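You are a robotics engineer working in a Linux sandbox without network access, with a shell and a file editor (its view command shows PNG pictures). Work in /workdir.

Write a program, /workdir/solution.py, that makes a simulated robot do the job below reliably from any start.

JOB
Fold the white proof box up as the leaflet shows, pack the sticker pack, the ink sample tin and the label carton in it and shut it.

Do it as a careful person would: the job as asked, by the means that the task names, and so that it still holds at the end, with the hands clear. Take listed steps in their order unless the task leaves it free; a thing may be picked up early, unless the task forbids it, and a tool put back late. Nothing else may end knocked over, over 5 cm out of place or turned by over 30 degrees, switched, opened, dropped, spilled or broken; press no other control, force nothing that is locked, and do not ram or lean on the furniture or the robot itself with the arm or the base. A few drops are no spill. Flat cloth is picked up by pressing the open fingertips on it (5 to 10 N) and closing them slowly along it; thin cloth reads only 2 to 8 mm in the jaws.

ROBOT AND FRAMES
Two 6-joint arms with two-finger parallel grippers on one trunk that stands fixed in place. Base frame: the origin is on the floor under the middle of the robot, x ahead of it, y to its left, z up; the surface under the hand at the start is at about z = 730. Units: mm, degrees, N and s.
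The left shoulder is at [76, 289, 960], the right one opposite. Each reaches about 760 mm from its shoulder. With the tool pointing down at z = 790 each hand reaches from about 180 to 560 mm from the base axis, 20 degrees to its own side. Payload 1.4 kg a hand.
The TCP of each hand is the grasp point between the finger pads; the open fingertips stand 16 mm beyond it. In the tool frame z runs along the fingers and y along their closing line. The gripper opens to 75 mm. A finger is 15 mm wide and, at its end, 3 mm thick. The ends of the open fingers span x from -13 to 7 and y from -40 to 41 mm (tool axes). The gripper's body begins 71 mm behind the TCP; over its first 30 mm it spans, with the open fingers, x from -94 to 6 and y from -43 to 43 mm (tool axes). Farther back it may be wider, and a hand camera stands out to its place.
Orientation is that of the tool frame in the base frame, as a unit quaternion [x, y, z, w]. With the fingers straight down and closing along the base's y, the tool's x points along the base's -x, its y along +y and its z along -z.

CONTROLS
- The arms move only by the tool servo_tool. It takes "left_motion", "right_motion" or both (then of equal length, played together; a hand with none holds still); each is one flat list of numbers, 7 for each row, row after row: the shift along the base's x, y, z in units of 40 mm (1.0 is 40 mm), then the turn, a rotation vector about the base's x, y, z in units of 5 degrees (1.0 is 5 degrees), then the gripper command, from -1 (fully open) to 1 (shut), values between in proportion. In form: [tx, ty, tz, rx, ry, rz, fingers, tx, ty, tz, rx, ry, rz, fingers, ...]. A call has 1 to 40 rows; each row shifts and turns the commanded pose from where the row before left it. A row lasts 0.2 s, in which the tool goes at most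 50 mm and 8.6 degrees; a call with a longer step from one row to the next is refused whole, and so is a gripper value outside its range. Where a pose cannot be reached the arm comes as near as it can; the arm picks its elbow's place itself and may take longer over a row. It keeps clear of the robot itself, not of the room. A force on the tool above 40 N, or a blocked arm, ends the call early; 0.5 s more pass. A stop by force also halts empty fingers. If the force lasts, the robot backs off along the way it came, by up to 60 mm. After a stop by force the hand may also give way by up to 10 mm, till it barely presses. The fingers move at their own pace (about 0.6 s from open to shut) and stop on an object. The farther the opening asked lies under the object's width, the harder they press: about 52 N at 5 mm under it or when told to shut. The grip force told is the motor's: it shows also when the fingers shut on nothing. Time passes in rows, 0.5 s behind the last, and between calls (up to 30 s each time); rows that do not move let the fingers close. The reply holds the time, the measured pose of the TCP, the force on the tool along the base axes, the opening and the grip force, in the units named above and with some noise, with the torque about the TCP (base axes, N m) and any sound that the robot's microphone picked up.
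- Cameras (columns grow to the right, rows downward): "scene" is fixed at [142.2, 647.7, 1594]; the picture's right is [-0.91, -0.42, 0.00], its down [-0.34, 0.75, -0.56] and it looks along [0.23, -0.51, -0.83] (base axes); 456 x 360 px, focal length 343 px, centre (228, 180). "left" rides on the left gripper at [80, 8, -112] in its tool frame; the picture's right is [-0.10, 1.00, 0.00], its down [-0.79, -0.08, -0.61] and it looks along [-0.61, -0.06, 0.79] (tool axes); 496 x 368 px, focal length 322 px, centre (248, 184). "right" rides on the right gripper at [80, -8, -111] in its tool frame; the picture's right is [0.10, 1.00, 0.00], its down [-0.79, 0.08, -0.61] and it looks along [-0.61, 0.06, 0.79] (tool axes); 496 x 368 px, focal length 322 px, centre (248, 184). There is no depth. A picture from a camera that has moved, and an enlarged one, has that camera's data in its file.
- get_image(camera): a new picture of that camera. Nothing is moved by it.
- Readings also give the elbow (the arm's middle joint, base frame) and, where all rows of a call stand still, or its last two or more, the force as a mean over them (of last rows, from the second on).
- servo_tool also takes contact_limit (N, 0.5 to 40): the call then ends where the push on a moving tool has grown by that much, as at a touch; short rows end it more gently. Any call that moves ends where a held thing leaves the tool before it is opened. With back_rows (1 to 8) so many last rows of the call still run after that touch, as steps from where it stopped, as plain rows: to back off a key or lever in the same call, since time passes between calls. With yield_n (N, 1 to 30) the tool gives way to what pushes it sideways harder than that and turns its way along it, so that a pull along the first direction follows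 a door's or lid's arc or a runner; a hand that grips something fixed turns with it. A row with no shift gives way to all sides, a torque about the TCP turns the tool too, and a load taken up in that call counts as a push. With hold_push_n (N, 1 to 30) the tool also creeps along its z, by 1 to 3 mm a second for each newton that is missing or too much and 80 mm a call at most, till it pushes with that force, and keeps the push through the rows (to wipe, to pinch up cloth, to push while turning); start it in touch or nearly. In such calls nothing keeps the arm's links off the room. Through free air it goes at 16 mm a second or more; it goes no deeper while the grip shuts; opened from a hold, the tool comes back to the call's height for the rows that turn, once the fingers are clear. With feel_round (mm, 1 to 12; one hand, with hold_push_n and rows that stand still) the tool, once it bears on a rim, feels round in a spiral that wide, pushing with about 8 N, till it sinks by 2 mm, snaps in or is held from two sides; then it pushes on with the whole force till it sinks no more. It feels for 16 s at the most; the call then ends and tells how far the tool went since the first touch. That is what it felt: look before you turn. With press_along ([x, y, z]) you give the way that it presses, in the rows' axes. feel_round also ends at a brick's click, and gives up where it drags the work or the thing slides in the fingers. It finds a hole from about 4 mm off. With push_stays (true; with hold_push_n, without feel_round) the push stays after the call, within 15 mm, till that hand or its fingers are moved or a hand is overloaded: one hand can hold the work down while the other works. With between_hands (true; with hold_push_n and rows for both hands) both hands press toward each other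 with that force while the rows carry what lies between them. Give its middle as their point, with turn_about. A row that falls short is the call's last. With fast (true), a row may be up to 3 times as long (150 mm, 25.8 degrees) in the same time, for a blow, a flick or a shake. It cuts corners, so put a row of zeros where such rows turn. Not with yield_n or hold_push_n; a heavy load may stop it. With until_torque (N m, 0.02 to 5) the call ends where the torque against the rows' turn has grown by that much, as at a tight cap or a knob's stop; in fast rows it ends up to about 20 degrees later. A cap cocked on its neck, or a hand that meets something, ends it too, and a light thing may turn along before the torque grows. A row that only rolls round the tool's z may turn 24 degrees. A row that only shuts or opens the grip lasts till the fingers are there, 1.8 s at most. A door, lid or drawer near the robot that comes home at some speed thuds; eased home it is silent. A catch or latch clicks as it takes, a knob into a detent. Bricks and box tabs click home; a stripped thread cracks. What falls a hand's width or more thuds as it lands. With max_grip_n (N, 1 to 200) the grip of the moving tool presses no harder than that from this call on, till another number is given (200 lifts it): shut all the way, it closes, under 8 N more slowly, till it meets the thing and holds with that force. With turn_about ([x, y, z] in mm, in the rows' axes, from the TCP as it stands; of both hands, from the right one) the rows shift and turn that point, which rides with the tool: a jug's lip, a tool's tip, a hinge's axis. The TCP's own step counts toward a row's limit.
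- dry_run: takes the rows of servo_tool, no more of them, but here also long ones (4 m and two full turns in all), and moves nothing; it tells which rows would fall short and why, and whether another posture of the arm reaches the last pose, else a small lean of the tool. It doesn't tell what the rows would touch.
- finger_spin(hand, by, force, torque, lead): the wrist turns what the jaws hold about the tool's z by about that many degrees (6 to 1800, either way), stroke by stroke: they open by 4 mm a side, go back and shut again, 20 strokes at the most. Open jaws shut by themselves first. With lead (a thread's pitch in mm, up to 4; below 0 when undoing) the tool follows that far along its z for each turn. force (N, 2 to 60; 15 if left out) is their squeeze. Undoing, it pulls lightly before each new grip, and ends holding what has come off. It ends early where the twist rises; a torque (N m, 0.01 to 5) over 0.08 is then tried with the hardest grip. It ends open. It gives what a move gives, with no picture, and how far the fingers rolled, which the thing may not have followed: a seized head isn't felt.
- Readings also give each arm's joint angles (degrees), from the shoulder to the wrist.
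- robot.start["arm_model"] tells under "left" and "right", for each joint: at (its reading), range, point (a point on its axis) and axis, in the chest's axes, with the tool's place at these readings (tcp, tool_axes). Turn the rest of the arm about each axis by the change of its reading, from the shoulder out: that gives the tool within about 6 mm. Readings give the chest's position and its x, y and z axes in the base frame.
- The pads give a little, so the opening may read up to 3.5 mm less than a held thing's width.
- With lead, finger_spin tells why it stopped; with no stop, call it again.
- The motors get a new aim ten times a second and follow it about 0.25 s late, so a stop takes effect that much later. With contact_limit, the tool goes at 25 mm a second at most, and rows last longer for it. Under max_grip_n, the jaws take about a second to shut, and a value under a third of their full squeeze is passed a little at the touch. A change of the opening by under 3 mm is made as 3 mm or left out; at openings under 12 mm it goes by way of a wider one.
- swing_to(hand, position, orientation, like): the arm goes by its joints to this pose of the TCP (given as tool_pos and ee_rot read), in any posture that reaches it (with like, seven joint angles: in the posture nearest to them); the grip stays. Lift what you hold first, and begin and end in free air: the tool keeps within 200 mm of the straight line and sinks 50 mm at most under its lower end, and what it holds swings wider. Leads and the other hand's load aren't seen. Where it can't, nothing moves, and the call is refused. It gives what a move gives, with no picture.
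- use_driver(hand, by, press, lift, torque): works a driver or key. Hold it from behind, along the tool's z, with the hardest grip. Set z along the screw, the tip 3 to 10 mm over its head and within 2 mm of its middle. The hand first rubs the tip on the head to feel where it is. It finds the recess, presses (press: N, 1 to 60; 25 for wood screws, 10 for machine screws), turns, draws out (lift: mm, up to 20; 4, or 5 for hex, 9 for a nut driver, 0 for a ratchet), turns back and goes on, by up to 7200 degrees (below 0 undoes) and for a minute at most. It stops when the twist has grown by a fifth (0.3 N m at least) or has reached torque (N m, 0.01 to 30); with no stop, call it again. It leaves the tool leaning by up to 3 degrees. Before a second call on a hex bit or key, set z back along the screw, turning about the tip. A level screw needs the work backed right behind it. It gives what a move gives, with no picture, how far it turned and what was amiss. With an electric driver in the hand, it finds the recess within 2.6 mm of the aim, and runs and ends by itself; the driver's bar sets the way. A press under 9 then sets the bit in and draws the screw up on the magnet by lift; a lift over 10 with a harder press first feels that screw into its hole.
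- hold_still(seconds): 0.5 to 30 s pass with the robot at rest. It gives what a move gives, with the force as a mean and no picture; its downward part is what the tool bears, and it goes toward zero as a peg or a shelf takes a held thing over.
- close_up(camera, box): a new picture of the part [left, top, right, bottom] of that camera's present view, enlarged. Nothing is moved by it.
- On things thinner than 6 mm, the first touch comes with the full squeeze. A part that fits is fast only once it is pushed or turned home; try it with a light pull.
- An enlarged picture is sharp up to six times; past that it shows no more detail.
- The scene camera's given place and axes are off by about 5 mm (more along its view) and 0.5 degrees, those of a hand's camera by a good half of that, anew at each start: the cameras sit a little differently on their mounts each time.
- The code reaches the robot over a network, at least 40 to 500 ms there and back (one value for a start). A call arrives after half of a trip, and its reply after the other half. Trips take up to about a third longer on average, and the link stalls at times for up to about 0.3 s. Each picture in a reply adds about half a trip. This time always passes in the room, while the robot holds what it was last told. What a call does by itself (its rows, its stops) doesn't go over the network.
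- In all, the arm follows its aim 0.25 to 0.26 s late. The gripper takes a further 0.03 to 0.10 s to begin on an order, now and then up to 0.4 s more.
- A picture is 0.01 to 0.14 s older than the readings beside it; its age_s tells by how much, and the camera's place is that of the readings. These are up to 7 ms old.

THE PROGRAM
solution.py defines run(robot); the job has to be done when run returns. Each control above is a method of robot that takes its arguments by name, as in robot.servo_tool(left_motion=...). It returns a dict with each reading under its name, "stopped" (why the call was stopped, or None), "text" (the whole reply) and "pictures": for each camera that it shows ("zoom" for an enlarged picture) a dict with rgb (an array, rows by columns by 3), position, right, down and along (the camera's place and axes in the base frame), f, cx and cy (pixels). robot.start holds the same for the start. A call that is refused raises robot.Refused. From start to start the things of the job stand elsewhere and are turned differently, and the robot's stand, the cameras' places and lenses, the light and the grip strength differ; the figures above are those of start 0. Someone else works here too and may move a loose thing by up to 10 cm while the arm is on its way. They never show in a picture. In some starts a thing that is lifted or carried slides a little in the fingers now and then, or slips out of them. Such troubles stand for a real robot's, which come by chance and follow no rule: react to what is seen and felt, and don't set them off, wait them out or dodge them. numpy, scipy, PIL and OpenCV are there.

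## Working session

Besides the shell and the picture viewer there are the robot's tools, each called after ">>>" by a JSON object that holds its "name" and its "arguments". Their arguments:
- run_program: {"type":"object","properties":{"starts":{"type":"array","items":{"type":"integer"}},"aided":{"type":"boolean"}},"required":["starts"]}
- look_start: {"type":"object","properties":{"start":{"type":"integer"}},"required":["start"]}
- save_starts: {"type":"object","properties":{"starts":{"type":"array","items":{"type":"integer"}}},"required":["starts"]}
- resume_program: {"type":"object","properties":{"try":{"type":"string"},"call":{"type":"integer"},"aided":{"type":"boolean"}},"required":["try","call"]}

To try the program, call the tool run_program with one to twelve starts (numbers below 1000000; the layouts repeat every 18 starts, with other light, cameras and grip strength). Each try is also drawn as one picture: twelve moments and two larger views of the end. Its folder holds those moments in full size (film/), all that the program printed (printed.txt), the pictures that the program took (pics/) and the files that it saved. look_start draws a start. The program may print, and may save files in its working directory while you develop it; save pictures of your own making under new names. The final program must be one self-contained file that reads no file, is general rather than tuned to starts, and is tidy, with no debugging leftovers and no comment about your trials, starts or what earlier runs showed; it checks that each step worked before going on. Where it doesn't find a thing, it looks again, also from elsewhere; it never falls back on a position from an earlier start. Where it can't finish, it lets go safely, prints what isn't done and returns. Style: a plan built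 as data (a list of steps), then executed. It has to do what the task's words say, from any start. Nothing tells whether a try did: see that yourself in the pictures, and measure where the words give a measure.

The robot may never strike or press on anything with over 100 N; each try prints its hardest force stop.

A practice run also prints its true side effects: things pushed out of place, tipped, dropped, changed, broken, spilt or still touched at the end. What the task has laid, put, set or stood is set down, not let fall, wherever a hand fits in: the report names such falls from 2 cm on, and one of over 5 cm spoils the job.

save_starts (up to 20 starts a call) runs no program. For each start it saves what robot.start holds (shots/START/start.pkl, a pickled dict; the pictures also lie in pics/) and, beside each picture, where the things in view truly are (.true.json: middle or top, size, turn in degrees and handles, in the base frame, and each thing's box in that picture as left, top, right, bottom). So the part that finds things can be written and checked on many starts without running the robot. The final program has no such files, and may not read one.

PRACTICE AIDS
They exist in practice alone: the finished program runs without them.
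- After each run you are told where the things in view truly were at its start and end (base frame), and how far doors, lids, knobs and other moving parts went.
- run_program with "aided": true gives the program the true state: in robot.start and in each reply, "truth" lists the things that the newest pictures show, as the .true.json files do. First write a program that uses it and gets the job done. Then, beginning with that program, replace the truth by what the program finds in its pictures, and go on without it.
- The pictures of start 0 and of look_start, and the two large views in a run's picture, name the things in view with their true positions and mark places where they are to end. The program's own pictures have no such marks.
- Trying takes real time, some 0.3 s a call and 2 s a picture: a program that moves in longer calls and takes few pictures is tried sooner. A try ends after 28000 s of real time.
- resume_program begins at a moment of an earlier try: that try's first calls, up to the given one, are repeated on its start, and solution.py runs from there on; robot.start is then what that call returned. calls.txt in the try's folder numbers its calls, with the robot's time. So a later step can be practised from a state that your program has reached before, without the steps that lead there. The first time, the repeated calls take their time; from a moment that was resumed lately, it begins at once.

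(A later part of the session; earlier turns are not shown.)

```bash
cd /workdir && cat src/6_eyes.py src/7_folding.py
```

```text
# ---------------------------------------------------------------- looking

BESIDE = [(350, -80), (540, -80), (580, -330), (380, -330)]     # spots from which the table's right part is seen
VIEWS = [(330, 0, 15), (300, 40, 40), (380, -60, 10), (420, 90, 10)]      # distance, side and slant of the looks at the box
PAIRS = [('back wall', 'lid'), ('front wall', 'inner wall')]      # creases whose angles are told only together
SIGHT = unit(vec(0, -.2, 1))    # in a camera's axes: the part of its picture that the fingers leave free


def viewpoint(arm, target, distance, yaw, pitch=0, lean=0):
    """The tool frame from which the hand's camera looks at a target."""
    R = turn(Z, yaw) @ turn(Y, pitch) @ turn(X, lean) @ DOWN
    return Frame(target - R @ (distance * arm.mount.R @ SIGHT + arm.mount.p), R)


class Eyes(Hands):
    """Taking pictures, and what is learnt from them."""

    def __init__(self, robot):
        super().__init__(robot)
        self.leaflet, self.board, self.items = None, None, {}

    def shoot(self, arm, reply=None):
        reply = reply or self.robot.get_image(camera=arm.hand)
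        return Picture(arm, reply['pictures'][arm.hand], silhouette(arm, self.other(arm)))

    def view(self, arm, T):
        self.travel(arm, T, 0, tolerance=99)
        self.wait(.5)
        return self.shoot(arm)

    def peer(self, arm, target, distance, side=0, slant=10):
        """A picture of a target, from as near to the wished distance, side and slant as the arm comes."""
        def cost(far, yaw, pitch, lean):
            return .05 * abs(far - distance) + .1 * (abs(yaw - side) + abs(lean)) + .2 * abs(pitch - slant)
        points = np.r_[self.box.raised(), self.things]
        options = [how for how in product((distance, .85 * distance, 1.2 * distance), (side - 30, side, side + 30), range(-20, 41, 15), (-20, 0, 20))
                   if room(viewpoint(arm, target, *how), points, WITH_FINGERS) > 25]
        how = self.choose(Reach(arm, options, lambda *how: [viewpoint(arm, target, *how)], cost))
        return self.view(arm, viewpoint(arm, target, *how))

    def find_blank(self):
        pictures = [self.shoot(arm, self.robot.start) for arm in self.arms]
        places = [(self.left, (300, 300, 1000)), (self.right, (300, -200, 1000)), (self.left, (250, 150, 1040))]
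        for picture in chain(pictures, (self.view(arm, Frame(place, turn(Y, 15) @ DOWN)) for arm, place in places)):
            fit = sight(self.box, picture, 250, 180, 10)
            if fit:
                self.box = fit.box
                return
        raise Trouble('the blank is not to be seen')

    def varied_views(self, arm, count=12):
        """Tool frames with the blank in view that differ as much as they can, none of them beyond it."""
        poses, B = [], self.box.frame()
        for u, v, *how in np.random.default_rng(0).uniform((-40, -80, 230, -130, -25, -35), (40, 160, 400, 130, 40, 35), (900, 6)):
            T = viewpoint(arm, B((u, v, 0)), *how)
            corners = T(np.r_[CORNERS, [tip()]])
            if ((T.R @ arm.mount.R @ SIGHT)[2] < -.68 and lowest(T) > 90 and corners[:, 0].max() < B.p[0] + 130 and corners[:, 1].max() < 560
                    and self.ease(arm, [T], self.things) > 8):
                poses.append(T)
        q = np.array([arm.solve(T)[0] for T in poses] + [arm.q])
        apart, picked = np.linalg.norm((q[:, None] - q) * (1, 1, 1, 1, 1, .5), axis=2), [len(poses)]
        for _ in range(min(count, len(poses))):
            picked.append(apart[picked].min(0).argmax())
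        last = picked.pop(0)
        while picked:
            last = picked.pop(apart[last, picked].argmin())
            yield poses[last]

    def learn_arms(self):
        """Learns each arm's errors from many views of the flat blank; returns the pictures."""
        pictures, sightings = [], []
        for arm in self.arms[::-1]:
            self.park(self.other(arm))
            for T in self.varied_views(arm):
                if self.passes(arm, [T]):
                    pictures.append(self.view(arm, T))
                    sightings += filter(None, [sight(self.box, pictures[-1], 64, 10, 4)])
                    if len(sightings) % 4 == 1:
                        self.box = self.box.moved(calibrate(self.arms, self.box.pose, sightings))
            if sum(fit.pictures[0].arm is arm for fit in sightings) < 5:
                raise Trouble(f'the {arm.hand} camera does not see the blank')
        self.box = self.box.moved(calibrate(self.arms, self.box.pose, sightings))
        return pictures

    def survey(self):
        """Finds the blank, learns the arms' errors, and maps the table."""
        self.find_blank()
        self.park(self.left)
        pictures = [self.peer(self.right, vec(*spot, TABLE), 420) for spot in BESIDE]
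        pictures += self.learn_arms()
        for picture in pictures:
            picture.camera = picture.arm.camera(picture.q)
        for spots in ([], [(280, 200), (560, 300)], [(280, -200), (600, -150)]):
            for x, y in spots:
                arm = self.left if y > 0 else self.right
                self.park(self.other(arm))
                pictures.append(self.peer(arm, vec(x, y, TABLE), 420))
            self.edge, self.leaflet = table_edge(self.box, pictures), leaflet_points(self.box, pictures)
            self.board = board_points(pictures, self.edge)
            if self.leaflet is not None and self.board is not None:
                break
        else:
            raise Trouble('the leaflet or the board is not to be seen')
        for name in ITEMS:
            place, miss = min((find_item(name, picture, BOARD_FLOOR) for picture in pictures[:4]), key=lambda f: f[1])
            self.items[name] = place if miss < 4 else np.r_[self.board.mean(0)[:2], BOARD_FLOOR, 0]
        self.wall = max(self.wall, self.box.frame()([(-90, 340, 0), (90, 340, 0)])[:, 1].max())
        self.list_things()

    def list_things(self):
        self.things = np.concatenate([self.leaflet, self.board, *(item_corners(*item) for item in self.items.items())])

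    def locate(self, pictures, loose, *search):
        """The model of the box that these pictures bear out best, near what is known."""
        box = self.box.moved(search_pose(self.box, pictures, *search, but=loose)[0])
        pairs = [pair for pair in PAIRS if set(pair) <= set(loose)]
        for names in pairs + [(name,) for name in loose if name not in chain(*pairs)]:
            box = box.bent(search_angles(box, pictures, names))
        return Fit(box, pictures, angles=[8 if name in loose else 2.5 for name in HINGES])

    def glance(self, arm):
        """Corrects the box's place by what a camera sees from where it is, if it sees enough."""
        self.wait(.5)
        fit = self.locate([self.shoot(arm)], (), 12, 4.8, 3)
        if fit.share() > .55 and fit.matched.sum() > 25:
            self.box = self.box.moved(fit.box.pose)
        return fit

    def look(self, arm, *loose, at=(0, 0, 0)):
        """Finds anew where the box is and how these creases are folded."""
        pictures = []
        for view in VIEWS:
            pictures.append(self.peer(arm, self.box.frame()(at), *view))
            for search in ((21, 7.2, 3), (120, 40, 6)) if len(pictures) > bool(loose) else ():
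                fit = self.locate(pictures, loose, *search)
                if fit.share() > .6 and all(fit.share(name) > .45 for name in loose):
                    self.box = fit.box
                    return fit
        raise Trouble('the box is not to be made out')
# ---------------------------------------------------------------- folding

SPRING = .59    # the share of its deepest fold that a crease keeps
ALONG = {'side': (-40, -20, 0, 20, 40), 'wall': (-15, 0, 15), 'wing': (-20, 0, 20), 'flap': (-20, 0, 20)}
SIDES = ['left side', 'right side']
EARS = ['left back ear', 'right back ear', 'left front ear', 'right front ear']
TRAY = dict.fromkeys(['left side', 'right side', 'left front ear', 'right front ear', 'front wall', 'wall top', 'inner wall'], 90)
ROLL = [    # the front wall's angle, the bend at its top, the finger's push, the opening and the hand's tilt
    (22, 38, 2, 0, -38), (40, 38, 2, 30, -35), (58, 38, 2, 50, -35), (74, 38, 2.5, 56, -32), (88, 40, 4, 56, -28), (90, 58, 6, 56, -22),
    (89, 76, 8, 56, -15), (87, 94, 10, 52, -10), (87, 112, 12, 48, -6), (88, 130, 12, 44, -3), (89, 148, 10, 36, 0), (90, 164, 6, 24, 0)]
PINCH = (-11 + 13j, -2j, 15, 0)


def corner_drop(lean):
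    """How far a leaning finger's corner stands out under the middle of its end."""
    return 5 * abs(sin(lean))


class Folder(Eyes):
    """Moving the blank, and folding its panels."""

    @action
    def slide(self, arm, pose):
        """Presses on the box's floor with the open fingertips and slides it to a place, without turning it."""
        pose = np.r_[pose[:2], self.box.pose[2]]

        def grips(yaw, lean):
            return [F * placed(turn(Z, yaw) @ fingers(0, lean), (3 + corner_drop(lean)) * Z) for F in (self.box.frame(), planar(*pose))]
        T0, T1 = grips(*(yield Reach(arm, product(range(0, 360, 30), range(-30, 31, 15)), grips, lambda yaw, lean: .2 * abs(lean), press=14)))
        down = [(tip(), -14 * Z)]
        drag = [(tip(), -14 * Z + 6 * (T1.p - T0.p) / (10 + np.linalg.norm(T1.p - T0.p)))]
        self.travel(arm, T0.shifted(20 * Z), OPEN, tolerance=3)
        self.move(arm, Way(T0, speed=10), Way(T0, push=down), Way(T0, push=drag), Way(T1, push=drag, speed=12), Way(T1, push=drag, rows=3))
        T = arm.true()
        self.move(arm, Way(T, push=down, rows=2), Way(T, rows=1), Way(T.shifted(45 * Z)))
        self.box = self.box.moved(pose)

    def handles(self):
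        return [name for name in SIDES if self.box.angle[name] > 55]

    @action
    def carry(self, arm, pose):
        """Takes a standing side by its faces, and slides and turns the box to a place."""
        def grip(box, side, along, flip, lean, r=32):
            angle = box.angle[SIDES[side]]
            return box.crease(SIDES[side]) * placed(fingers(angle - 90, lean, flip), vec(r * cos(angle), along, MID + r * sin(angle)))

        def poses(*how):
            return [grip(box, *how, r) for box in (self.box, self.box.moved(pose)) for r in (70, 32)]
        options = product(map(SIDES.index, self.handles()), (0, -25, 25), (1, -1), (0, -20, 20))
        above, T0, after, T1 = poses(*(yield Reach(arm, options, poses, lambda side, along, flip, lean: .1 * (abs(along) + abs(lean)))))
        self.travel(arm, above, 26, tolerance=2)
        self.move(arm, Way(T0, speed=15), Way(None, 0, rows=5), max_grip_n=30)
        self.move(arm, Way(T1.shifted(Z), speed=12), Way(None, rows=2), Way(None, 24, rows=4), Way(after))
        self.box = self.box.moved(pose)

    @action
    def hold(self, arm, spots, work):
        """Presses the blank down at one of these spots with the shut fingertips, well clear of the other hand's work."""
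        def pose(u, v, yaw, lean, z=2):
            return self.box.frame() * placed(turn(Z, yaw) @ fingers(0, lean), vec(u, v, z + corner_drop(lean)))
        options = [(*spot, yaw, lean) for spot in spots for yaw in range(0, 360, 30) for lean in range(-40, 41, 20)]
        swept = self.swept(*work)
        how = yield Reach(arm, options, lambda *how: [pose(*how), pose(*how, 70)],
                          lambda *how: .05 * abs(how[3]) - .4 * min(70, gap(spheres(arm, arm.solve(pose(*how))[0]), swept)), press=16)
        self.travel(arm, pose(*how, 15), 0, tolerance=3)
        self.move(arm, Way(pose(*how, 3), speed=10), Way(pose(*how), push=[(tip(), -16 * Z)]))

    @action
    def ratchet(self, arm, name, top):
        """One finger holds the blank down inside a crease, the other bites the panel's edge, and the hand tips over."""
        C, length, now = self.box.crease(name), HINGES[name][3], max(0, self.box.angle[name])
        first, last = (length * cis(a) + 7 for a in (now, top))
        span, tilts = first.real, {min(np.angle(last / first, True), t) for t in (52, 46, 40)}
        press, grip = 26 - 4 * (now > 12), (13, 11, 15)[len(self.failed) % 3]

        def pose(along, flip, w, tilt, z=2):
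            return C * placed(fingers(tilt, 0, flip), vec(-7, along, z), tip(-flip, w))

        def poses(along, flip, most):
            return [*(pose(along, flip, span, t) for t in (most, 0, most / 2)), pose(along, flip, span + 8, 0, 60)]

        def cost(along, flip, most):
            return .02 * abs(along) + .05 * arm.load(arm.solve(pose(along, flip, length, 25))[0], vec(0, 0, -20, 0, 0, 0))[1] - .8 * most
        along, flip, most = yield Reach(arm, product(ALONG[name[-4:]], (1, -1), tilts), poses, cost, [name], 25)
        at = partial(pose, along, flip)

        def way(w, tilt, ask, down, lift=0, pull=0, **timing):
            return Way(at(w, tilt), ask, [(tip(-flip, w), -down * Z), (tip(flip, w), lift * Z - pull * C.R[:, 0])], **timing)
        self.travel(arm, at(span + 9, -3, 14 + length * sin(now)), span + 9, tolerance=1.2)
        self.move(arm, Way(at(span + 9, -3, 4), speed=12), way(span + 9, -3, span + 9, press - 7, -6))
        self.move(arm, way(span, -3, span - 22, press - 7, -6, 2, rows=9), max_grip_n=grip)
        for tilts in ((0, 3, 6), (10, 14), (18, 22), np.linspace(22, max(22, most), 6)[1:]):
            ways = [way(span - .15 * max(0, t - 22), t, span - 22, press - .15 * max(0, t - 22), min(t - 2, 3), 2, rows=3) for t in tilts]
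            if not self.move(arm, *ways, max_grip_n=grip) or (now < 12 and arm.opening < span - 19):
                break
        else:
            self.wait(6)
        w = min(arm.opening + 25, OPEN)
        self.move(arm, way(w, tilts[-1], w, 16, rows=3), way(w, 6, w, 6, speed=14), Way(at(w, 6, 4)), Way(at(w, 6, 16 + length)), max_grip_n=45)

    @action
    def roll(self, arm, name, top):
        """Takes a standing panel by its faces and bends it over."""
        C, now = self.box.crease(name), self.box.angle[name]
        start, end = max(now, 75), min(88, SPRING * top + 8)

        def pose(along, flip, angle, r=10):
            return C * placed(fingers(angle - 90, 0, flip), vec(r * cos(angle), along, MID + r * sin(angle)))

        def poses(along, flip, most):
            return [*(pose(along, flip, a) for a in np.linspace(most, start, 3)), pose(along, flip, start, 60)]
        along, flip, top = yield Reach(arm, product(ALONG[name[-4:]], (1, -1), {min(top, t) for t in range(128, 153, 3)}), poses,
                                       lambda along, flip, most: .02 * abs(along) - most, [name], 10)
        at, w = partial(pose, along, flip), 26 + 2 * HINGES[name][3] * sin(start - now)
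        self.travel(arm, at(start, 55), w, tolerance=1.5)
        self.move(arm, Way(at(start, 10 + w / 2 * cos(start)), speed=15), Way(at(start), 0, rows=6), max_grip_n=45)
        self.move(arm, *[Way(at(start + f * (top - start)), push=[(tip(), -(3 + 7 * f) * Z)], twist=-.6 * f * C.R[:, 1], rows=1) for f in np.linspace(0, 1, 30)])
        self.wait(12)
        self.move(arm, *[Way(at(a), rows=1) for a in np.linspace(top, end, 16)], Way(None, 30, rows=3), Way(at(end, 60)))

    @action
    def lay(self, arm, name, top):
        """One finger holds the blank down well inside a crease while the other closes on the standing panel and lays it over."""
        C, length, now = self.box.crease(name), HINGES[name][3], self.box.angle[name]
        foot, path = -min(OPEN - 8 - length * cos(now), length + 4), []
        for angle in np.linspace(now, top, 9):
            spot = (.68 * length - 2j) * cis(angle) - foot
            tilt = np.angle(spot, True)
            path.append((angle, max(abs(spot), length * cos(angle - tilt) - foot * cos(tilt)), tilt))

        def pose(along, flip, w, tilt, z=2):
            return C * placed(fingers(tilt, 0, flip), vec(foot, along, z), tip(-flip, w))

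        def cost(along, flip):
            return .02 * abs(along) + .05 * arm.load(arm.solve(pose(along, flip, length, 25))[0], vec(0, 0, -20, 0, 0, 0))[1]
        along, flip = yield Reach(arm, product(ALONG[name[-4:]], (1, -1)), lambda *how: [pose(*how, OPEN, 1, 60), *(pose(*how, *p[1:]) for p in path[::-3])],
                                  cost, [name], 24)
        at = partial(pose, along, flip)

        def way(w, tilt, down=0, **timing):
            return Way(at(w, tilt), w, [(tip(-flip, w), -20 * Z), (tip(flip, w), -down * Z)], **timing)
        self.travel(arm, at(OPEN, 1, 14 + length * sin(now)), OPEN, tolerance=1.5)
        self.move(arm, Way(at(OPEN, 1, 4), speed=12), way(OPEN, 1))
        self.move(arm, way(OPEN, .6 * path[0][2]), *[way(w, tilt, max(0, -6 * cos(a)), rows=3) for a, w, tilt in path], max_grip_n=45)
        self.wait(10)
        self.move(arm, way(min(arm.opening + 25, OPEN), path[-1][2], rows=3), way(OPEN, 4, speed=14), Way(at(OPEN, 4, 4)), Way(at(OPEN, 4, 16 + length)))

    @action
    def roll_ear(self, arm, name, top):
        """Takes an upright ear by its faces and turns it round its crease."""
        side, at, out, _ = HINGES[name]
        outward, start = np.sign(at[0]), self.box.angle[name]

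        def pose(flip, lean, wall, angle, up=0):
            R = np.array([np.cross(flip * Z, -outward * X), flip * Z, -outward * X]).T @ turn(Y, lean)
            return self.box.bent({side: wall, name: angle}).panel(name) * placed(R, vec(outward * (116 + up), at[1] + 36 * out[1], MID))

        def poses(*how):
            return [pose(*how, start, 50), *(pose(*how, a) for a in np.linspace(start, top, 4)), pose(*how, 80, 50)]
        how = yield Reach(arm, product((1, -1), (0, -10, 10, -20, 20), (84, 88)), poses, lambda flip, lean, wall: .2 * abs(lean) + .3 * (wall - 84))
        self.travel(arm, pose(*how, start, 36), 30, tolerance=2)
        self.move(arm, Way(pose(*how, start), speed=15))
        self.move(arm, Way(None, 0, rows=4), max_grip_n=24)
        self.move(arm, *[Way(pose(*how, a), rows=1) for a in np.linspace(start, top, 21)[1:]])
        self.wait(15)
        self.move(arm, *[Way(pose(*how, a), rows=1) for a in np.linspace(top, 78, 10)[1:]], Way(None, 24, rows=3), Way(pose(*how, 78, 50)))

    @action
    def roll_front(self, arm):
        """Lifts the front wall with one finger, then folds the inner wall over the ears and down between the fingers."""
        C = self.box.crease('front wall')
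        edge = C.inv()(self.box.panel('inner wall')((0, -192.6, 0)))[0]
        # the inner fingertip's place and push as (out from the crease) + 1j * (up), the opening and the tilt
        path = [(edge + 14 + 4j, 0, 0, -42), (edge - 9 + 4j, 0, 0, -42), (edge - 14 + 20j, 2j, 0, -40)]
        for wall, bend, push, w, tilt in ROLL:
            spot = MID * 1j + 50.1 * cis(wall) + 6.7 * cis(wall + max(12, bend - 122)) + (36 - 1j) * cis(wall + bend)
            path.append((spot, push * cis(wall + bend + 90), w, tilt))

        def pose(lean, flip, spot, _, w, tilt):
            lean *= np.clip((70 - spot.real) / 70, 0, 1)
            return C * placed(fingers(tilt, lean, flip), vec(spot.real, -40, spot.imag + corner_drop(lean)), tip(-flip, w))
        lean, flip = yield Reach(arm, product((20, 30), (1, -1)), lambda *how: [pose(*how, *p) for p in (*path[::3], PINCH)], lambda lean, flip: .1 * lean)
        self.travel(arm, pose(lean, flip, *path[0]), 0, tolerance=1.5)
        for spot, push, w, tilt in (*path[1:], PINCH):
            T, force = pose(lean, flip, spot, push, w, tilt), [(tip(-flip, w), C.R @ vec(push.real, 0, push.imag))]
            self.move(arm, Way(T, w, force, speed=8), Way(T, w, force, rows=1), max_grip_n=45)
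            self.settle(arm, T, 5, tries=5, gain=.5)
        arm.extra[:] = 0
        self.pinch = arm.true()
        self.move(arm, Way(self.pinch, 0, rows=6), max_grip_n=20)
        self.box = self.box.bent({**TRAY, 'wall top': 58, 'inner wall': 122})
        if arm.opening > 12:
            raise Trouble('the inner wall has not come down')

    @action
    def press_top(self, arm, other):
        """Presses on the front wall's top while the other hand eases the inner wall's tabs over their slots."""
        def pose(yaw, lean, tilt, z):
            return self.box.crease('front wall') * placed(turn(Y, -tilt) @ turn(X, lean) @ turn(Z, yaw) @ fingers(), vec(-6, 68, z))
        how = yield Reach(arm, product((60, 90, 120, 240, 270, 300), (-20, -10), (10, 20)), lambda *how: [pose(*how, 85), pose(*how, 52)],
                          lambda yaw, lean, tilt: -.2 * (abs(lean) + tilt), press=35)
        self.travel(arm, pose(*how, 85), 0, tolerance=3)
        self.glance(arm)
        self.track(arm, pose(*how, 64), tolerance=1)
        self.move(arm, Way(pose(*how, 56), speed=8))
        for force, w in ((15, 0), (25, 12), (32, 0), (35, 12), (35, 0), (35, 15)):
            self.move(arm, Way(pose(*how, 53), push=[(tip(), -force * Z)]))
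            self.move(other, Way(self.pinch, w, push=[(tip(), -4 * Z)], rows=8), max_grip_n=20)
            if self.sounds.count('click') >= 2:
                break
        self.let_go(arm)
        self.let_go(other, 26)
        self.box = self.box.bent(TRAY)
```

```bash
cd /workdir && cat src/8_lid.py src/8b_packing.py src/9_job.py
```

```text
# ---------------------------------------------------------------- the lid

LID = ['lid', 'lid flap', 'left lid wing', 'right lid wing']


def on_lid(wall, lid, a, off=0):
    """How far back and how high a spot of the lid's outside is, a given way from its crease."""
    spot = 86.5 + MID * 1j + 49.9 * cis(wall) + (a - (MID + off) * 1j) * cis(wall + lid * (a > 0))
    return spot.real, spot.imag


def on_flap(lid, flap, off=0):
    """The same for a spot near the end of the flap's outside, with the back wall upright."""
    spot = complex(*on_lid(90, lid, 163.1, -MID)) + (30 - (off - 2) * 1j) * cis(90 + lid + flap)
    return spot.real, spot.imag


class Closer(Folder):
    """Raising the lid and shutting it."""

    def midline(self, yaw, lean, v, z):
        """Shut fingertips at a place over the box's middle line, the hand leaning toward the back."""
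        return self.box.frame() * placed(turn(X, -lean) @ turn(Z, yaw) @ fingers(), vec(0, v, z))

    @action
    def hold_floor(self, arm):
        how = yield Reach(arm, product((90, 270), (-20, -25)), lambda *how: [self.midline(*how, -15, z) for z in (70, 2)], lambda yaw, lean: .5 * lean, press=22)
        self.travel(arm, self.midline(*how, -15, 20), 0, tolerance=3)
        self.move(arm, Way(self.midline(*how, -15, 4), speed=10), Way(self.midline(*how, -15, 2), push=[(tip(), -22 * Z)]))

    @action
    def lift_lid(self, arm, top=45):
        """Lifts the lid by its flap, so that it stays high enough for a finger to get under it."""
        flap = self.box.angle['lid flap']

        def pose(flip, lean, rise, up=0):
            R = np.array([np.cross(flip * Z, -Y), flip * Z, -Y]).T @ turn(Y, lean)
            box = self.box.bent({'back wall': .55 * rise, 'lid': .55 * rise, 'lid flap': flap + 4 * (rise > 5)})
            return box.panel('lid flap') * placed(R, vec(0, 309.5 + up, MID))
        how = yield Reach(arm, product((1, -1), (0, -15, 15)), lambda *how: [pose(*how, 0, 40), *(pose(*how, a) for a in (0, top / 2, top))],
                          lambda flip, lean: .3 * abs(lean))
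        self.travel(arm, pose(*how, 0, 40), 30, tolerance=2)
        self.move(arm, Way(pose(*how, 0), speed=15), Way(None, 0, rows=5), max_grip_n=16)
        self.move(arm, *[Way(pose(*how, a), rows=1) for a in np.linspace(0, top, 14)])
        self.wait(10)
        self.move(arm, *[Way(pose(*how, a), rows=1) for a in np.linspace(top, .6 * top, 4)], Way(None, 36, rows=4), Way(pose(*how, .5 * top, 45)))

    def behind(self, wall, lid):
        """Where the fingertips come down behind the lid."""
        return self.midline(90, 35, on_lid(wall, lid, 163)[0] + 24, 24)

    @action
    def swing_lid(self, arm):
        """Pushes the lid up from under its far end."""
        wall, lid = self.box.angle['back wall'], self.box.angle['lid']
        path = [on_lid(wall, lid, 146, 14), *(on_lid(.9 * a, 1.1 * a, 146) for a in np.linspace((wall + lid) / 2 + 2, 55, 10))]
        lean, = yield Reach(arm, product((35, 40, 45)), lambda lean: [self.behind(wall, lid), *(self.midline(90, lean, *p) for p in path[::2])],
                            lambda lean: .2 * abs(lean - 40), LID)
        self.travel(arm, self.behind(wall, lid), 0, tolerance=3)
        self.move(arm, *[Way(self.midline(90, lean, *p), speed=20) for p in path])
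        self.wait(10)
        self.move(arm, *[Way(self.midline(90, lean, *p), speed=20) for p in path[:3:-1]], Way(self.behind(14, 22)))

    @action
    def stand_back_wall(self, arm):
        """Pushes the back wall upright from behind, near the lid's crease."""
        wall, lid = self.box.angle['back wall'], self.box.angle['lid']

        def pose(lean, angle, a, off=0):
            return self.midline(90, lean - .2 * (angle - 25), *on_lid(angle, lid, a, off))

        def poses(lean):
            return [self.behind(wall, lid), pose(lean, wall, 80, 40), pose(lean, wall, 6), pose(lean, 90, -6)]
        lean, = yield Reach(arm, product(range(45, 66, 5)), poses, lambda lean: -3 * lean, LID)
        self.travel(arm, self.behind(wall, lid), 0, tolerance=5)
        self.move(arm, Way(pose(lean, wall, 80, 40)), Way(pose(lean, wall, 30, 14)), Way(pose(lean, wall, 6, 2), speed=10))
        for angle in np.linspace(wall, 90, 7)[1:]:
            self.track(arm, pose(lean, angle, 6 - .2 * (angle - wall)))
        self.wait(12)
        arm.extra[:] = 0
        self.move(arm, Way(pose(lean, 50, 0, 25)), Way(self.behind(25, 30)))

    @action
    def hold_front(self, arm):
        """A fingertip on the front wall's top keeps the box from sliding."""
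        path = [(-80, 90), (-80, 53), on_flap(58, 62, 22), on_flap(79, 102)]
        self.front = yield Reach(arm, product((90, 270), (-55, -50)), lambda *how: [self.midline(*how, *p) for p in path], lambda yaw, lean: .2 * lean)
        self.travel(arm, self.midline(*self.front, -80, 64), 0, tolerance=1.5)
        T = self.midline(*self.front, -80, 55)
        self.move(arm, Way(T, speed=8), Way(T, push=[(tip(), -12 * Z)]))

    @action
    def close_lid(self, arm, other):
        """One fingertip brings the lid down from near its crease; the other hand steers the flap in behind the front wall."""
        wall, lid, back = self.box.angle['back wall'], self.box.angle['lid'], self.box.frame().R[:, 1]

        def pose(lean, wall, lid, off=0):
            return self.midline(90, lean - .3 * (wall + lid - 70), *on_lid(wall, lid, 24, off))
        path = [*np.linspace((wall, lid), (91, min(lid + 22, 56)), 4), (91, 62)]
        lean, = yield Reach(arm, product((45, 50, 55)), lambda lean: [pose(lean, wall, lid, 40), *(pose(lean, *p) for p in path[::2]), pose(lean, 90, 80)],
                            lambda lean: .2 * abs(lean - 50), LID)
        ahead = 1

        def both(lid, down, *spot):
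            """The fingertip on the lid is held in its place by pushing forward more or less."""
            nonlocal ahead
            A, B = pose(lean, 90, lid), self.midline(*self.front, *spot)
            for _ in range(4):
                self.play((arm, [Way(A, push=[(tip(), -down * Z - ahead * back)], speed=8)]), (other, [Way(B, speed=8)]))
                behind = (arm.true()(tip()) - A(tip())) @ back
                if abs(behind) < 2 and other.miss(B) < 2:
                    break
                ahead = np.clip(ahead + .3 * behind, -2, 10)
                other.insist()
        self.travel(arm, pose(lean, wall, lid, 60), 0, tolerance=3)
        self.move(arm, Way(pose(lean, wall, lid, 8)))
        for w, a in path[1:]:
            self.move(arm, Way(pose(lean, w, a), push=[(tip(), -min(2, (w - wall) / 20) * back - 5 * max(0, -cos(w + a)) * Z)], rows=5))
        self.wait(5)
        self.move(other, Way(self.midline(*self.front, -80, 55), rows=3), Way(self.midline(*self.front, -80, 62)))
        both(63, 3, -130, 66)
        self.box = self.box.bent({'back wall': 90, 'lid': 60})
        self.look(other, 'lid', 'lid flap', at=(0, -60, 70))
        lid, flap = self.box.angle['lid'], self.box.angle['lid flap']
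        self.travel(other, self.midline(*self.front, *on_flap(lid, flap, 30)), 0, tolerance=3)
        both(63, 3, *on_flap(lid, flap, 6))
        lid = min(lid + 3, 70)
        for lid, flap, down in (*((lid, f, 3) for f in np.arange(flap + 10, 90, 20)), (lid, 95, 5), (lid + 2, 108, 8), (75, 106, 10), (79, 102, 12)):
            both(lid, down, *on_flap(lid, flap))
        other.extra[:], ahead = 0, 3
        both(80, 14, -105, 70)
        self.box = self.box.bent({'lid': 92, 'lid flap': 86})

    @action
    def press_lid(self, arm):
        how = yield Reach(arm, product((0, 90, 180, 270), (-10, -20, -30, -40)), lambda *how: [self.midline(*how, -55, z) for z in (110, 53)],
                          lambda yaw, lean: .2 * abs(lean), LID)
        T = self.midline(*how, -55, 53)
        self.travel(arm, T.shifted(40 * Z), 0, tolerance=3)
        self.move(arm, Way(T, speed=8), Way(T, push=[(tip(), -5 * Z)]))
        self.wait(8)
        self.let_go(arm)
# ---------------------------------------------------------------- packing

def grasp(place, turned, lean, tilt):
    """The tool frame that takes an item across its width."""
    x, y, z, yaw = place
    height = 3 + corner_drop(lean) + 10 * cos(lean) + 26 * abs(sin(tilt))
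    return planar(x, y, yaw, z) * placed(turn(Z, 90 + turned) @ fingers(tilt, lean), height * Z, tip() - 10 * Z)


class Packer(Closer):
    """Finding the items and laying them in the box."""

    def inside(self, place):
        return np.abs(self.box.frame().inv()(place[:3])[:2]).max() < 72

    def spot_item(self, name, picture, most=2.5):
        """Notes where an item is, if this picture shows it well enough."""
        place, miss = find_item(name, picture, self.items[name][2])
        if place is not None:
            on_board = cv2.pointPolygonTest(np.float32(self.board[:, :2]), tuple(map(float, place[:2])), False) > 0
            place, miss = find_item(name, picture, BOARD_FLOOR if on_board else TABLE + 3 * self.inside(place))
        if miss < most:
            self.items[name] = place
            self.list_things()
        return miss < most

    def seek_item(self, name):
        """Looks for an item where it was, then in the box and over the table."""
        x, y = self.items[name][:2]
        for spot, distance in (((x, y), 280), ((x, y), 420), (self.box.pose[:2], 350), *((spot, 400) for spot in BESIDE)):
            with suppress(OutOfReach):
                if self.spot_item(name, self.peer(self.right, vec(*spot, TABLE), distance), 3.5):
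                    return
        raise Trouble(f'the {name} is not to be seen')

    @action
    def transfer(self, arm, name):
        """Takes an item and sets it down in the box; gives up where it is not where it was seen or is not held."""
        item, seen = ITEMS[name], self.items[name]
        wide, B = item.width + 16, self.box.frame()

        def grips(turned, lean, tilt, laid):
            goal = (*B((*item.spot, 3)), self.box.pose[2] + laid - turned)
            return grasp(self.items[name], turned, lean, tilt), grasp(goal, turned, lean, tilt)

        def poses(*how):
            take, put = grips(*how)
            return [take.shifted(60 * Z), take, put.shifted(66 * Z), put]
        turns = (0, 180) if item.width < item.length else range(0, 360, 30)
        how = yield Reach(arm, product(turns, range(-40, 41, 10), (0, -8, 8), (0, 180)), poses, lambda turned, lean, tilt, laid: .15 * abs(lean) + abs(tilt))
        self.travel(arm, grips(*how)[0].shifted(60 * Z), OPEN, tolerance=3)
        self.wait(.5)
        if not self.spot_item(name, self.shoot(arm)) or np.linalg.norm(self.items[name][:2] - seen[:2]) > 20:
            return
        self.items[name][3] = seen[3] + wrap(2 * (self.items[name][3] - seen[3])) / 2 * (item.width < item.length)
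        take, put = grips(*how)
        self.track(arm, take.shifted(36 * Z), wide, 1.2, max_grip_n=item.grip)
        self.move(arm, Way(take, speed=8), Way(take, rows=2))
        if arm.miss(take) < 6:
            self.move(arm, Way(None, 0, rows=10))
        if abs(arm.opening - item.width) < 7 and self.move(arm, Way(take.shifted(25 * Z), speed=8)):
            self.travel(arm, put.shifted(62 * Z), tolerance=1.5)
            self.move(arm, Way(put.shifted(5 * Z), speed=10), Way(put, speed=3), Way(put, push=[(tip(), -1.5 * Z)], rows=4))
            self.items[name] = np.r_[B((*item.spot, 3)), self.box.pose[2]]
        T = arm.true(arm.goal)
        self.move(arm, Way(T, wide - 2, rows=4), Way(T.shifted(70 * Z), speed=12))

    @action
    def draw_near(self, arm, name):
        """Presses on an item with the open fingertips and draws it toward the shoulder."""
        x, y, z, yaw = self.items[name]
        toward = unit((arm.chain.points[0] - (x, y, z)) * (1, 1, 0))
        top = vec(x, y, z + ITEMS[name].height + 1) + 8 * toward

        def pose(flip, lean):
            return placed(np.array([-toward, np.cross(toward, Z), Z]).T @ turn(Z, 90) @ fingers(0, lean, flip), top + corner_drop(lean) * Z)
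        T = pose(*(yield Reach(arm, product((1, -1), range(-60, 61, 10)), lambda *how: [pose(*how).shifted(by) for by in (40 * Z, 0, 70 * toward)],
                               lambda flip, lean: .2 * abs(lean))))
        self.travel(arm, T.shifted(20 * Z), 30, tolerance=2)
        down = [(tip(), -5 * Z)]
        self.move(arm, Way(T, speed=6), Way(T, push=down), Way(T.shifted(70 * toward), push=down, speed=6), Way(T.shifted(70 * toward), push=down, rows=2))
        self.let_go(arm)
        self.items[name][:3] += 70 * toward
# ---------------------------------------------------------------- the job

SPOTS, YAWS = list(product(range(300, 521, 20), range(0, 341, 20))), np.arange(-22.5, 46, 7.5)
SLIPS = vec((10, -8, -3), (-10, 8, 3), (10, 8, 3), (-10, -8, -3))


class Job(Packer):
    """The steps of the plan, each with its check."""

    def serves(self, box, needs):
        """Whether the hands would reach for these actions, each with its folds, if the box lay there."""
        real = self.box
        if any(np.linalg.norm(box.pose - pose) < 25 for pose in self.shunned) and needs[0][1] not in (Job.carry, Job.slide):
            return False
        try:
            for angles, act, *args in needs:
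                self.box = box.bent(angles)
                if not any(ease > 1.5 for _, ease in self.rated(act.reach(self, *args), alone=True)):
                    return False
            return True
        finally:
            self.box = real

    def route(self, needs):
        """The next stop on the way to the nearest free place that serves, or None."""
        here, things = self.box.pose, cKDTree(self.things[:, :2])
        rims = self.box.frame().inv()(self.box.rims())

        def clearance(pose):
            F = planar(*pose)
            points = F(rims)
            return min(things.query(points[:, :2])[0].min(), F([(0, 0, 0), (0, 70, 0)])[:, 0].min() - self.edge - 40,
                       points[:, 0].min() - 100, self.wall + 20 - points[:, 1].max())
        least = min(16, clearance(here) - 2)
        places = np.array([(*spot, yaw) for spot in SPOTS for yaw in (YAWS if self.handles() else here[2:])])
        free = [pose for pose in sorted(places, key=lambda pose: np.linalg.norm((pose - here) * (1, 1, 2.5))) if clearance(pose) > 20]
        for margin, pose in product((1, .4, 0), free):
            if all(self.serves(self.box.moved(pose + margin * slip), needs) for slip in SLIPS):
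                for stop in (pose, np.r_[pose[:2], here[2]], np.r_[here[:2], pose[2]]):
                    if min(map(clearance, np.r_[np.linspace(here, stop, 8), np.linspace(stop, pose, 8)])) > least:
                        return stop

    def bring(self, *needs):
        """Moves the box until the hands reach for these actions, or for as many of the first ones as they can anywhere."""
        for _ in range(8):
            if not needs:
                raise Trouble('there is no place on the table where the hands reach the box')
            if self.serves(self.box, needs):
                return
            stop = self.route(needs)
            if stop is None:
                needs = needs[:-1]
                continue
            ways = [({}, act, arm, self.box.pose + part * (stop - self.box.pose))
                    for act in (Job.carry, Job.slide) for part in (1, .5) for arm in self.arms]
            _, act, arm, stop = next((way for way in ways if self.serves(self.box, [way])), ways[-1])
            self.park(self.other(arm))
            act(self, arm, stop)
            self.look(arm)
        raise Trouble('the box does not come to where the hands reach it')

    def fold_up(self, name, rest):
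        """Folds a panel until it stays at this angle."""
        top, arm, laid = max(52, rest / SPRING + 2), self.left, []
        strokes = [({name: 0}, Job.ratchet, arm, name, top), ({name: 50}, Job.roll, arm, name, top), ({name: 70}, Job.lay, arm, name, top)]
        for tries in range(18):
            now = self.box.angle[name]
            if now > rest - 3 - len(laid):
                return
            stage = int(now > 45) + int(now > 64)
            self.bring(*strokes[stage:1 + int(rest > 48) + int(rest > 67)])
            self.park(self.right)
            strokes[stage][1](self, arm, name, min(top + (6 + sum(laid)) * (stage == 2), 174))
            self.look(arm, name, at=(*HINGES[name][1], 0))
            if stage == 2:
                laid.append(min(12, (rest - self.box.angle[name]) / SPRING))
            elif self.box.angle[name] < now + 4:
                self.failed.append(self.chosen)
        raise Trouble(f'the {name} does not stay up')

    def turn_ears(self):
        left, right = self.arms
        for name in EARS * 2:
            if self.box.angle[name] < 70:
                self.bring(*(({}, Job.roll_ear, left, ear, 143) for ear in EARS if self.box.angle[ear] < 70))
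                self.park(left)
                self.hold(right, product((-60, 0, 60), (-112, -168)), (Job.roll_ear, left, name, 143))
                self.roll_ear(left, name, 143)
                self.let_go(right)
                self.look(left, name, HINGES[name][0])
        if min(self.box.angle[name] for name in EARS) < 70:
            raise Trouble('an ear does not stay in')

    def lock_front(self):
        left, right = self.arms
        if self.box.angle['front wall'] > 82:
            return
        self.fold_up('inner wall', 19)
        self.bring(({}, Job.roll_front, right), (TRAY, Job.press_top, left, right))
        self.sounds = ''
        self.park(right)
        self.hold(left, [(0, 20), (0, 45)], (Job.roll_front, right))
        self.roll_front(right)
        self.let_go(left)
        self.press_top(left, right)
        self.park(right)
        self.look(left, 'front wall', at=(0, -50, 20))
        if self.box.angle['front wall'] < 82:
            raise Trouble('the tabs have not clicked home')

    def raise_lid(self):
        left, right = self.arms
        stages = [({}, Job.lift_lid, left), ({'back wall': 6, 'lid': 9}, Job.swing_lid, left), ({'back wall': 20, 'lid': 32}, Job.stand_back_wall, left)]
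        raised = {'back wall': 44, 'lid': 30}
        self.bring(*stages, ({}, Job.hold_floor, right), (raised, Job.hold_front, right), (raised, Job.close_lid, left, right),
                   *((raised, Job.transfer, right, name) for name in ITEMS if self.within_reach(name)))
        self.park(left)
        self.hold_floor(right)
        for _ in range(5):
            wall, lid = self.box.angle['back wall'], self.box.angle['lid']
            if wall > 36:
                return self.let_go(right)
            stage = int(wall + lid > 10) + int(wall + lid > 42)
            stages[stage][1](self, left)
            self.box = self.box.bent(stages[stage + 1][0] if stage < 2 else raised)
            self.look(left, 'back wall', 'lid', at=(0, 170, 40))
        raise Trouble('the lid does not stay up')

    def within_reach(self, name):
        return any(self.right.solve(grasp(self.items[name], *how).shifted(60 * Z))[1] > 3
                   for how in product(range(0, 360, 180 if ITEMS[name].width < ITEMS[name].length else 30), range(-40, 41, 10), (0, -8, 8)))

    def pack(self):
        """Packs the items in their order; one that lies too far comes last, and is drawn nearer first."""
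        self.park(self.left)
        for name in sorted(ITEMS, key=lambda name: not self.within_reach(name)):
            for _ in range(7):
                self.seek_item(name)
                if self.inside(self.items[name]):
                    break
                (self.transfer if self.within_reach(name) else self.draw_near)(self.right, name)
            else:
                raise Trouble(f'the {name} is not in the box')

    def shut(self):
        left, right = self.arms
        for _ in range(3):
            self.look(right, 'back wall', 'lid', at=(0, 40, 50))
            self.park(left)
            self.hold_front(right)
            self.close_lid(left, right)
            self.press_lid(right)
            self.let_go(left)
            self.park(right)
            self.wait(10)
            self.look(left, 'lid', 'lid flap', at=(0, -20, 50))
            if self.box.angle['lid'] > 85:
                return
        raise Trouble('the lid does not stay shut')

    def leave(self):
        """Lets go of whatever the hands touch, and takes them away."""
        for arm in self.arms:
            with suppress(Trouble, self.robot.Refused):
                if lowest(arm.true()) < CRUISE:
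                    self.let_go(arm, min(OPEN, arm.opening + 20))
        for arm in self.arms * 2:
            with suppress(Trouble, self.robot.Refused):
                self.park(arm)

    def attempt(self, creases, step, *args):
        """Does a step; after trouble the hands let go, the box is looked at anew, and the step is begun again elsewhere."""
        self.failed, self.shunned = [], []
        for tries_left in (3, 2, 1, 0):
            try:
                if self.shunned and creases:
                    self.look(self.left, *creases)
                return step(self, *args)
            except (Trouble, self.robot.Refused) as trouble:
                if not tries_left:
                    raise
                print(f'Once more, since {trouble}')
                self.failed.append(self.chosen)
                self.shunned.append(self.box.pose)
                self.leave()


PLAN = [    # what is done, the creases that it works on, and how it is done
    ('find the blank and map the table', [], Job.survey),
    ('stand the right side up', ['right side'], Job.fold_up, 'right side', 86),
    ('stand the left side up', ['left side'], Job.fold_up, 'left side', 86),
    ('turn the four ears in', SIDES + EARS, Job.turn_ears),
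    ('roll the front wall over the ears and lock it', ['front wall', 'wall top', 'inner wall'], Job.lock_front),
    ('fold the left wing of the lid', ['left lid wing'], Job.fold_up, 'left lid wing', 89),
    ('fold the right wing of the lid', ['right lid wing'], Job.fold_up, 'right lid wing', 89),
    ('fold the flap of the lid', ['lid flap'], Job.fold_up, 'lid flap', 60),
    ('raise the back wall and the lid', ['back wall', 'lid'], Job.raise_lid),
    ('pack the three items', ['back wall', 'lid'], Job.pack),
    ('shut the lid and tuck its flap in', ['back wall', 'lid', 'lid flap'], Job.shut),
]


def run(robot):
    job = Job(robot)
    for done, (what, *how) in enumerate(PLAN):
        try:
            job.attempt(*how)
        except (Trouble, robot.Refused) as trouble:
            print(f'Stopped, since {trouble}. Not done:', '; '.join(what for what, *_ in PLAN[done:]))
            break
        print('Done:', what)
    job.leave()
```

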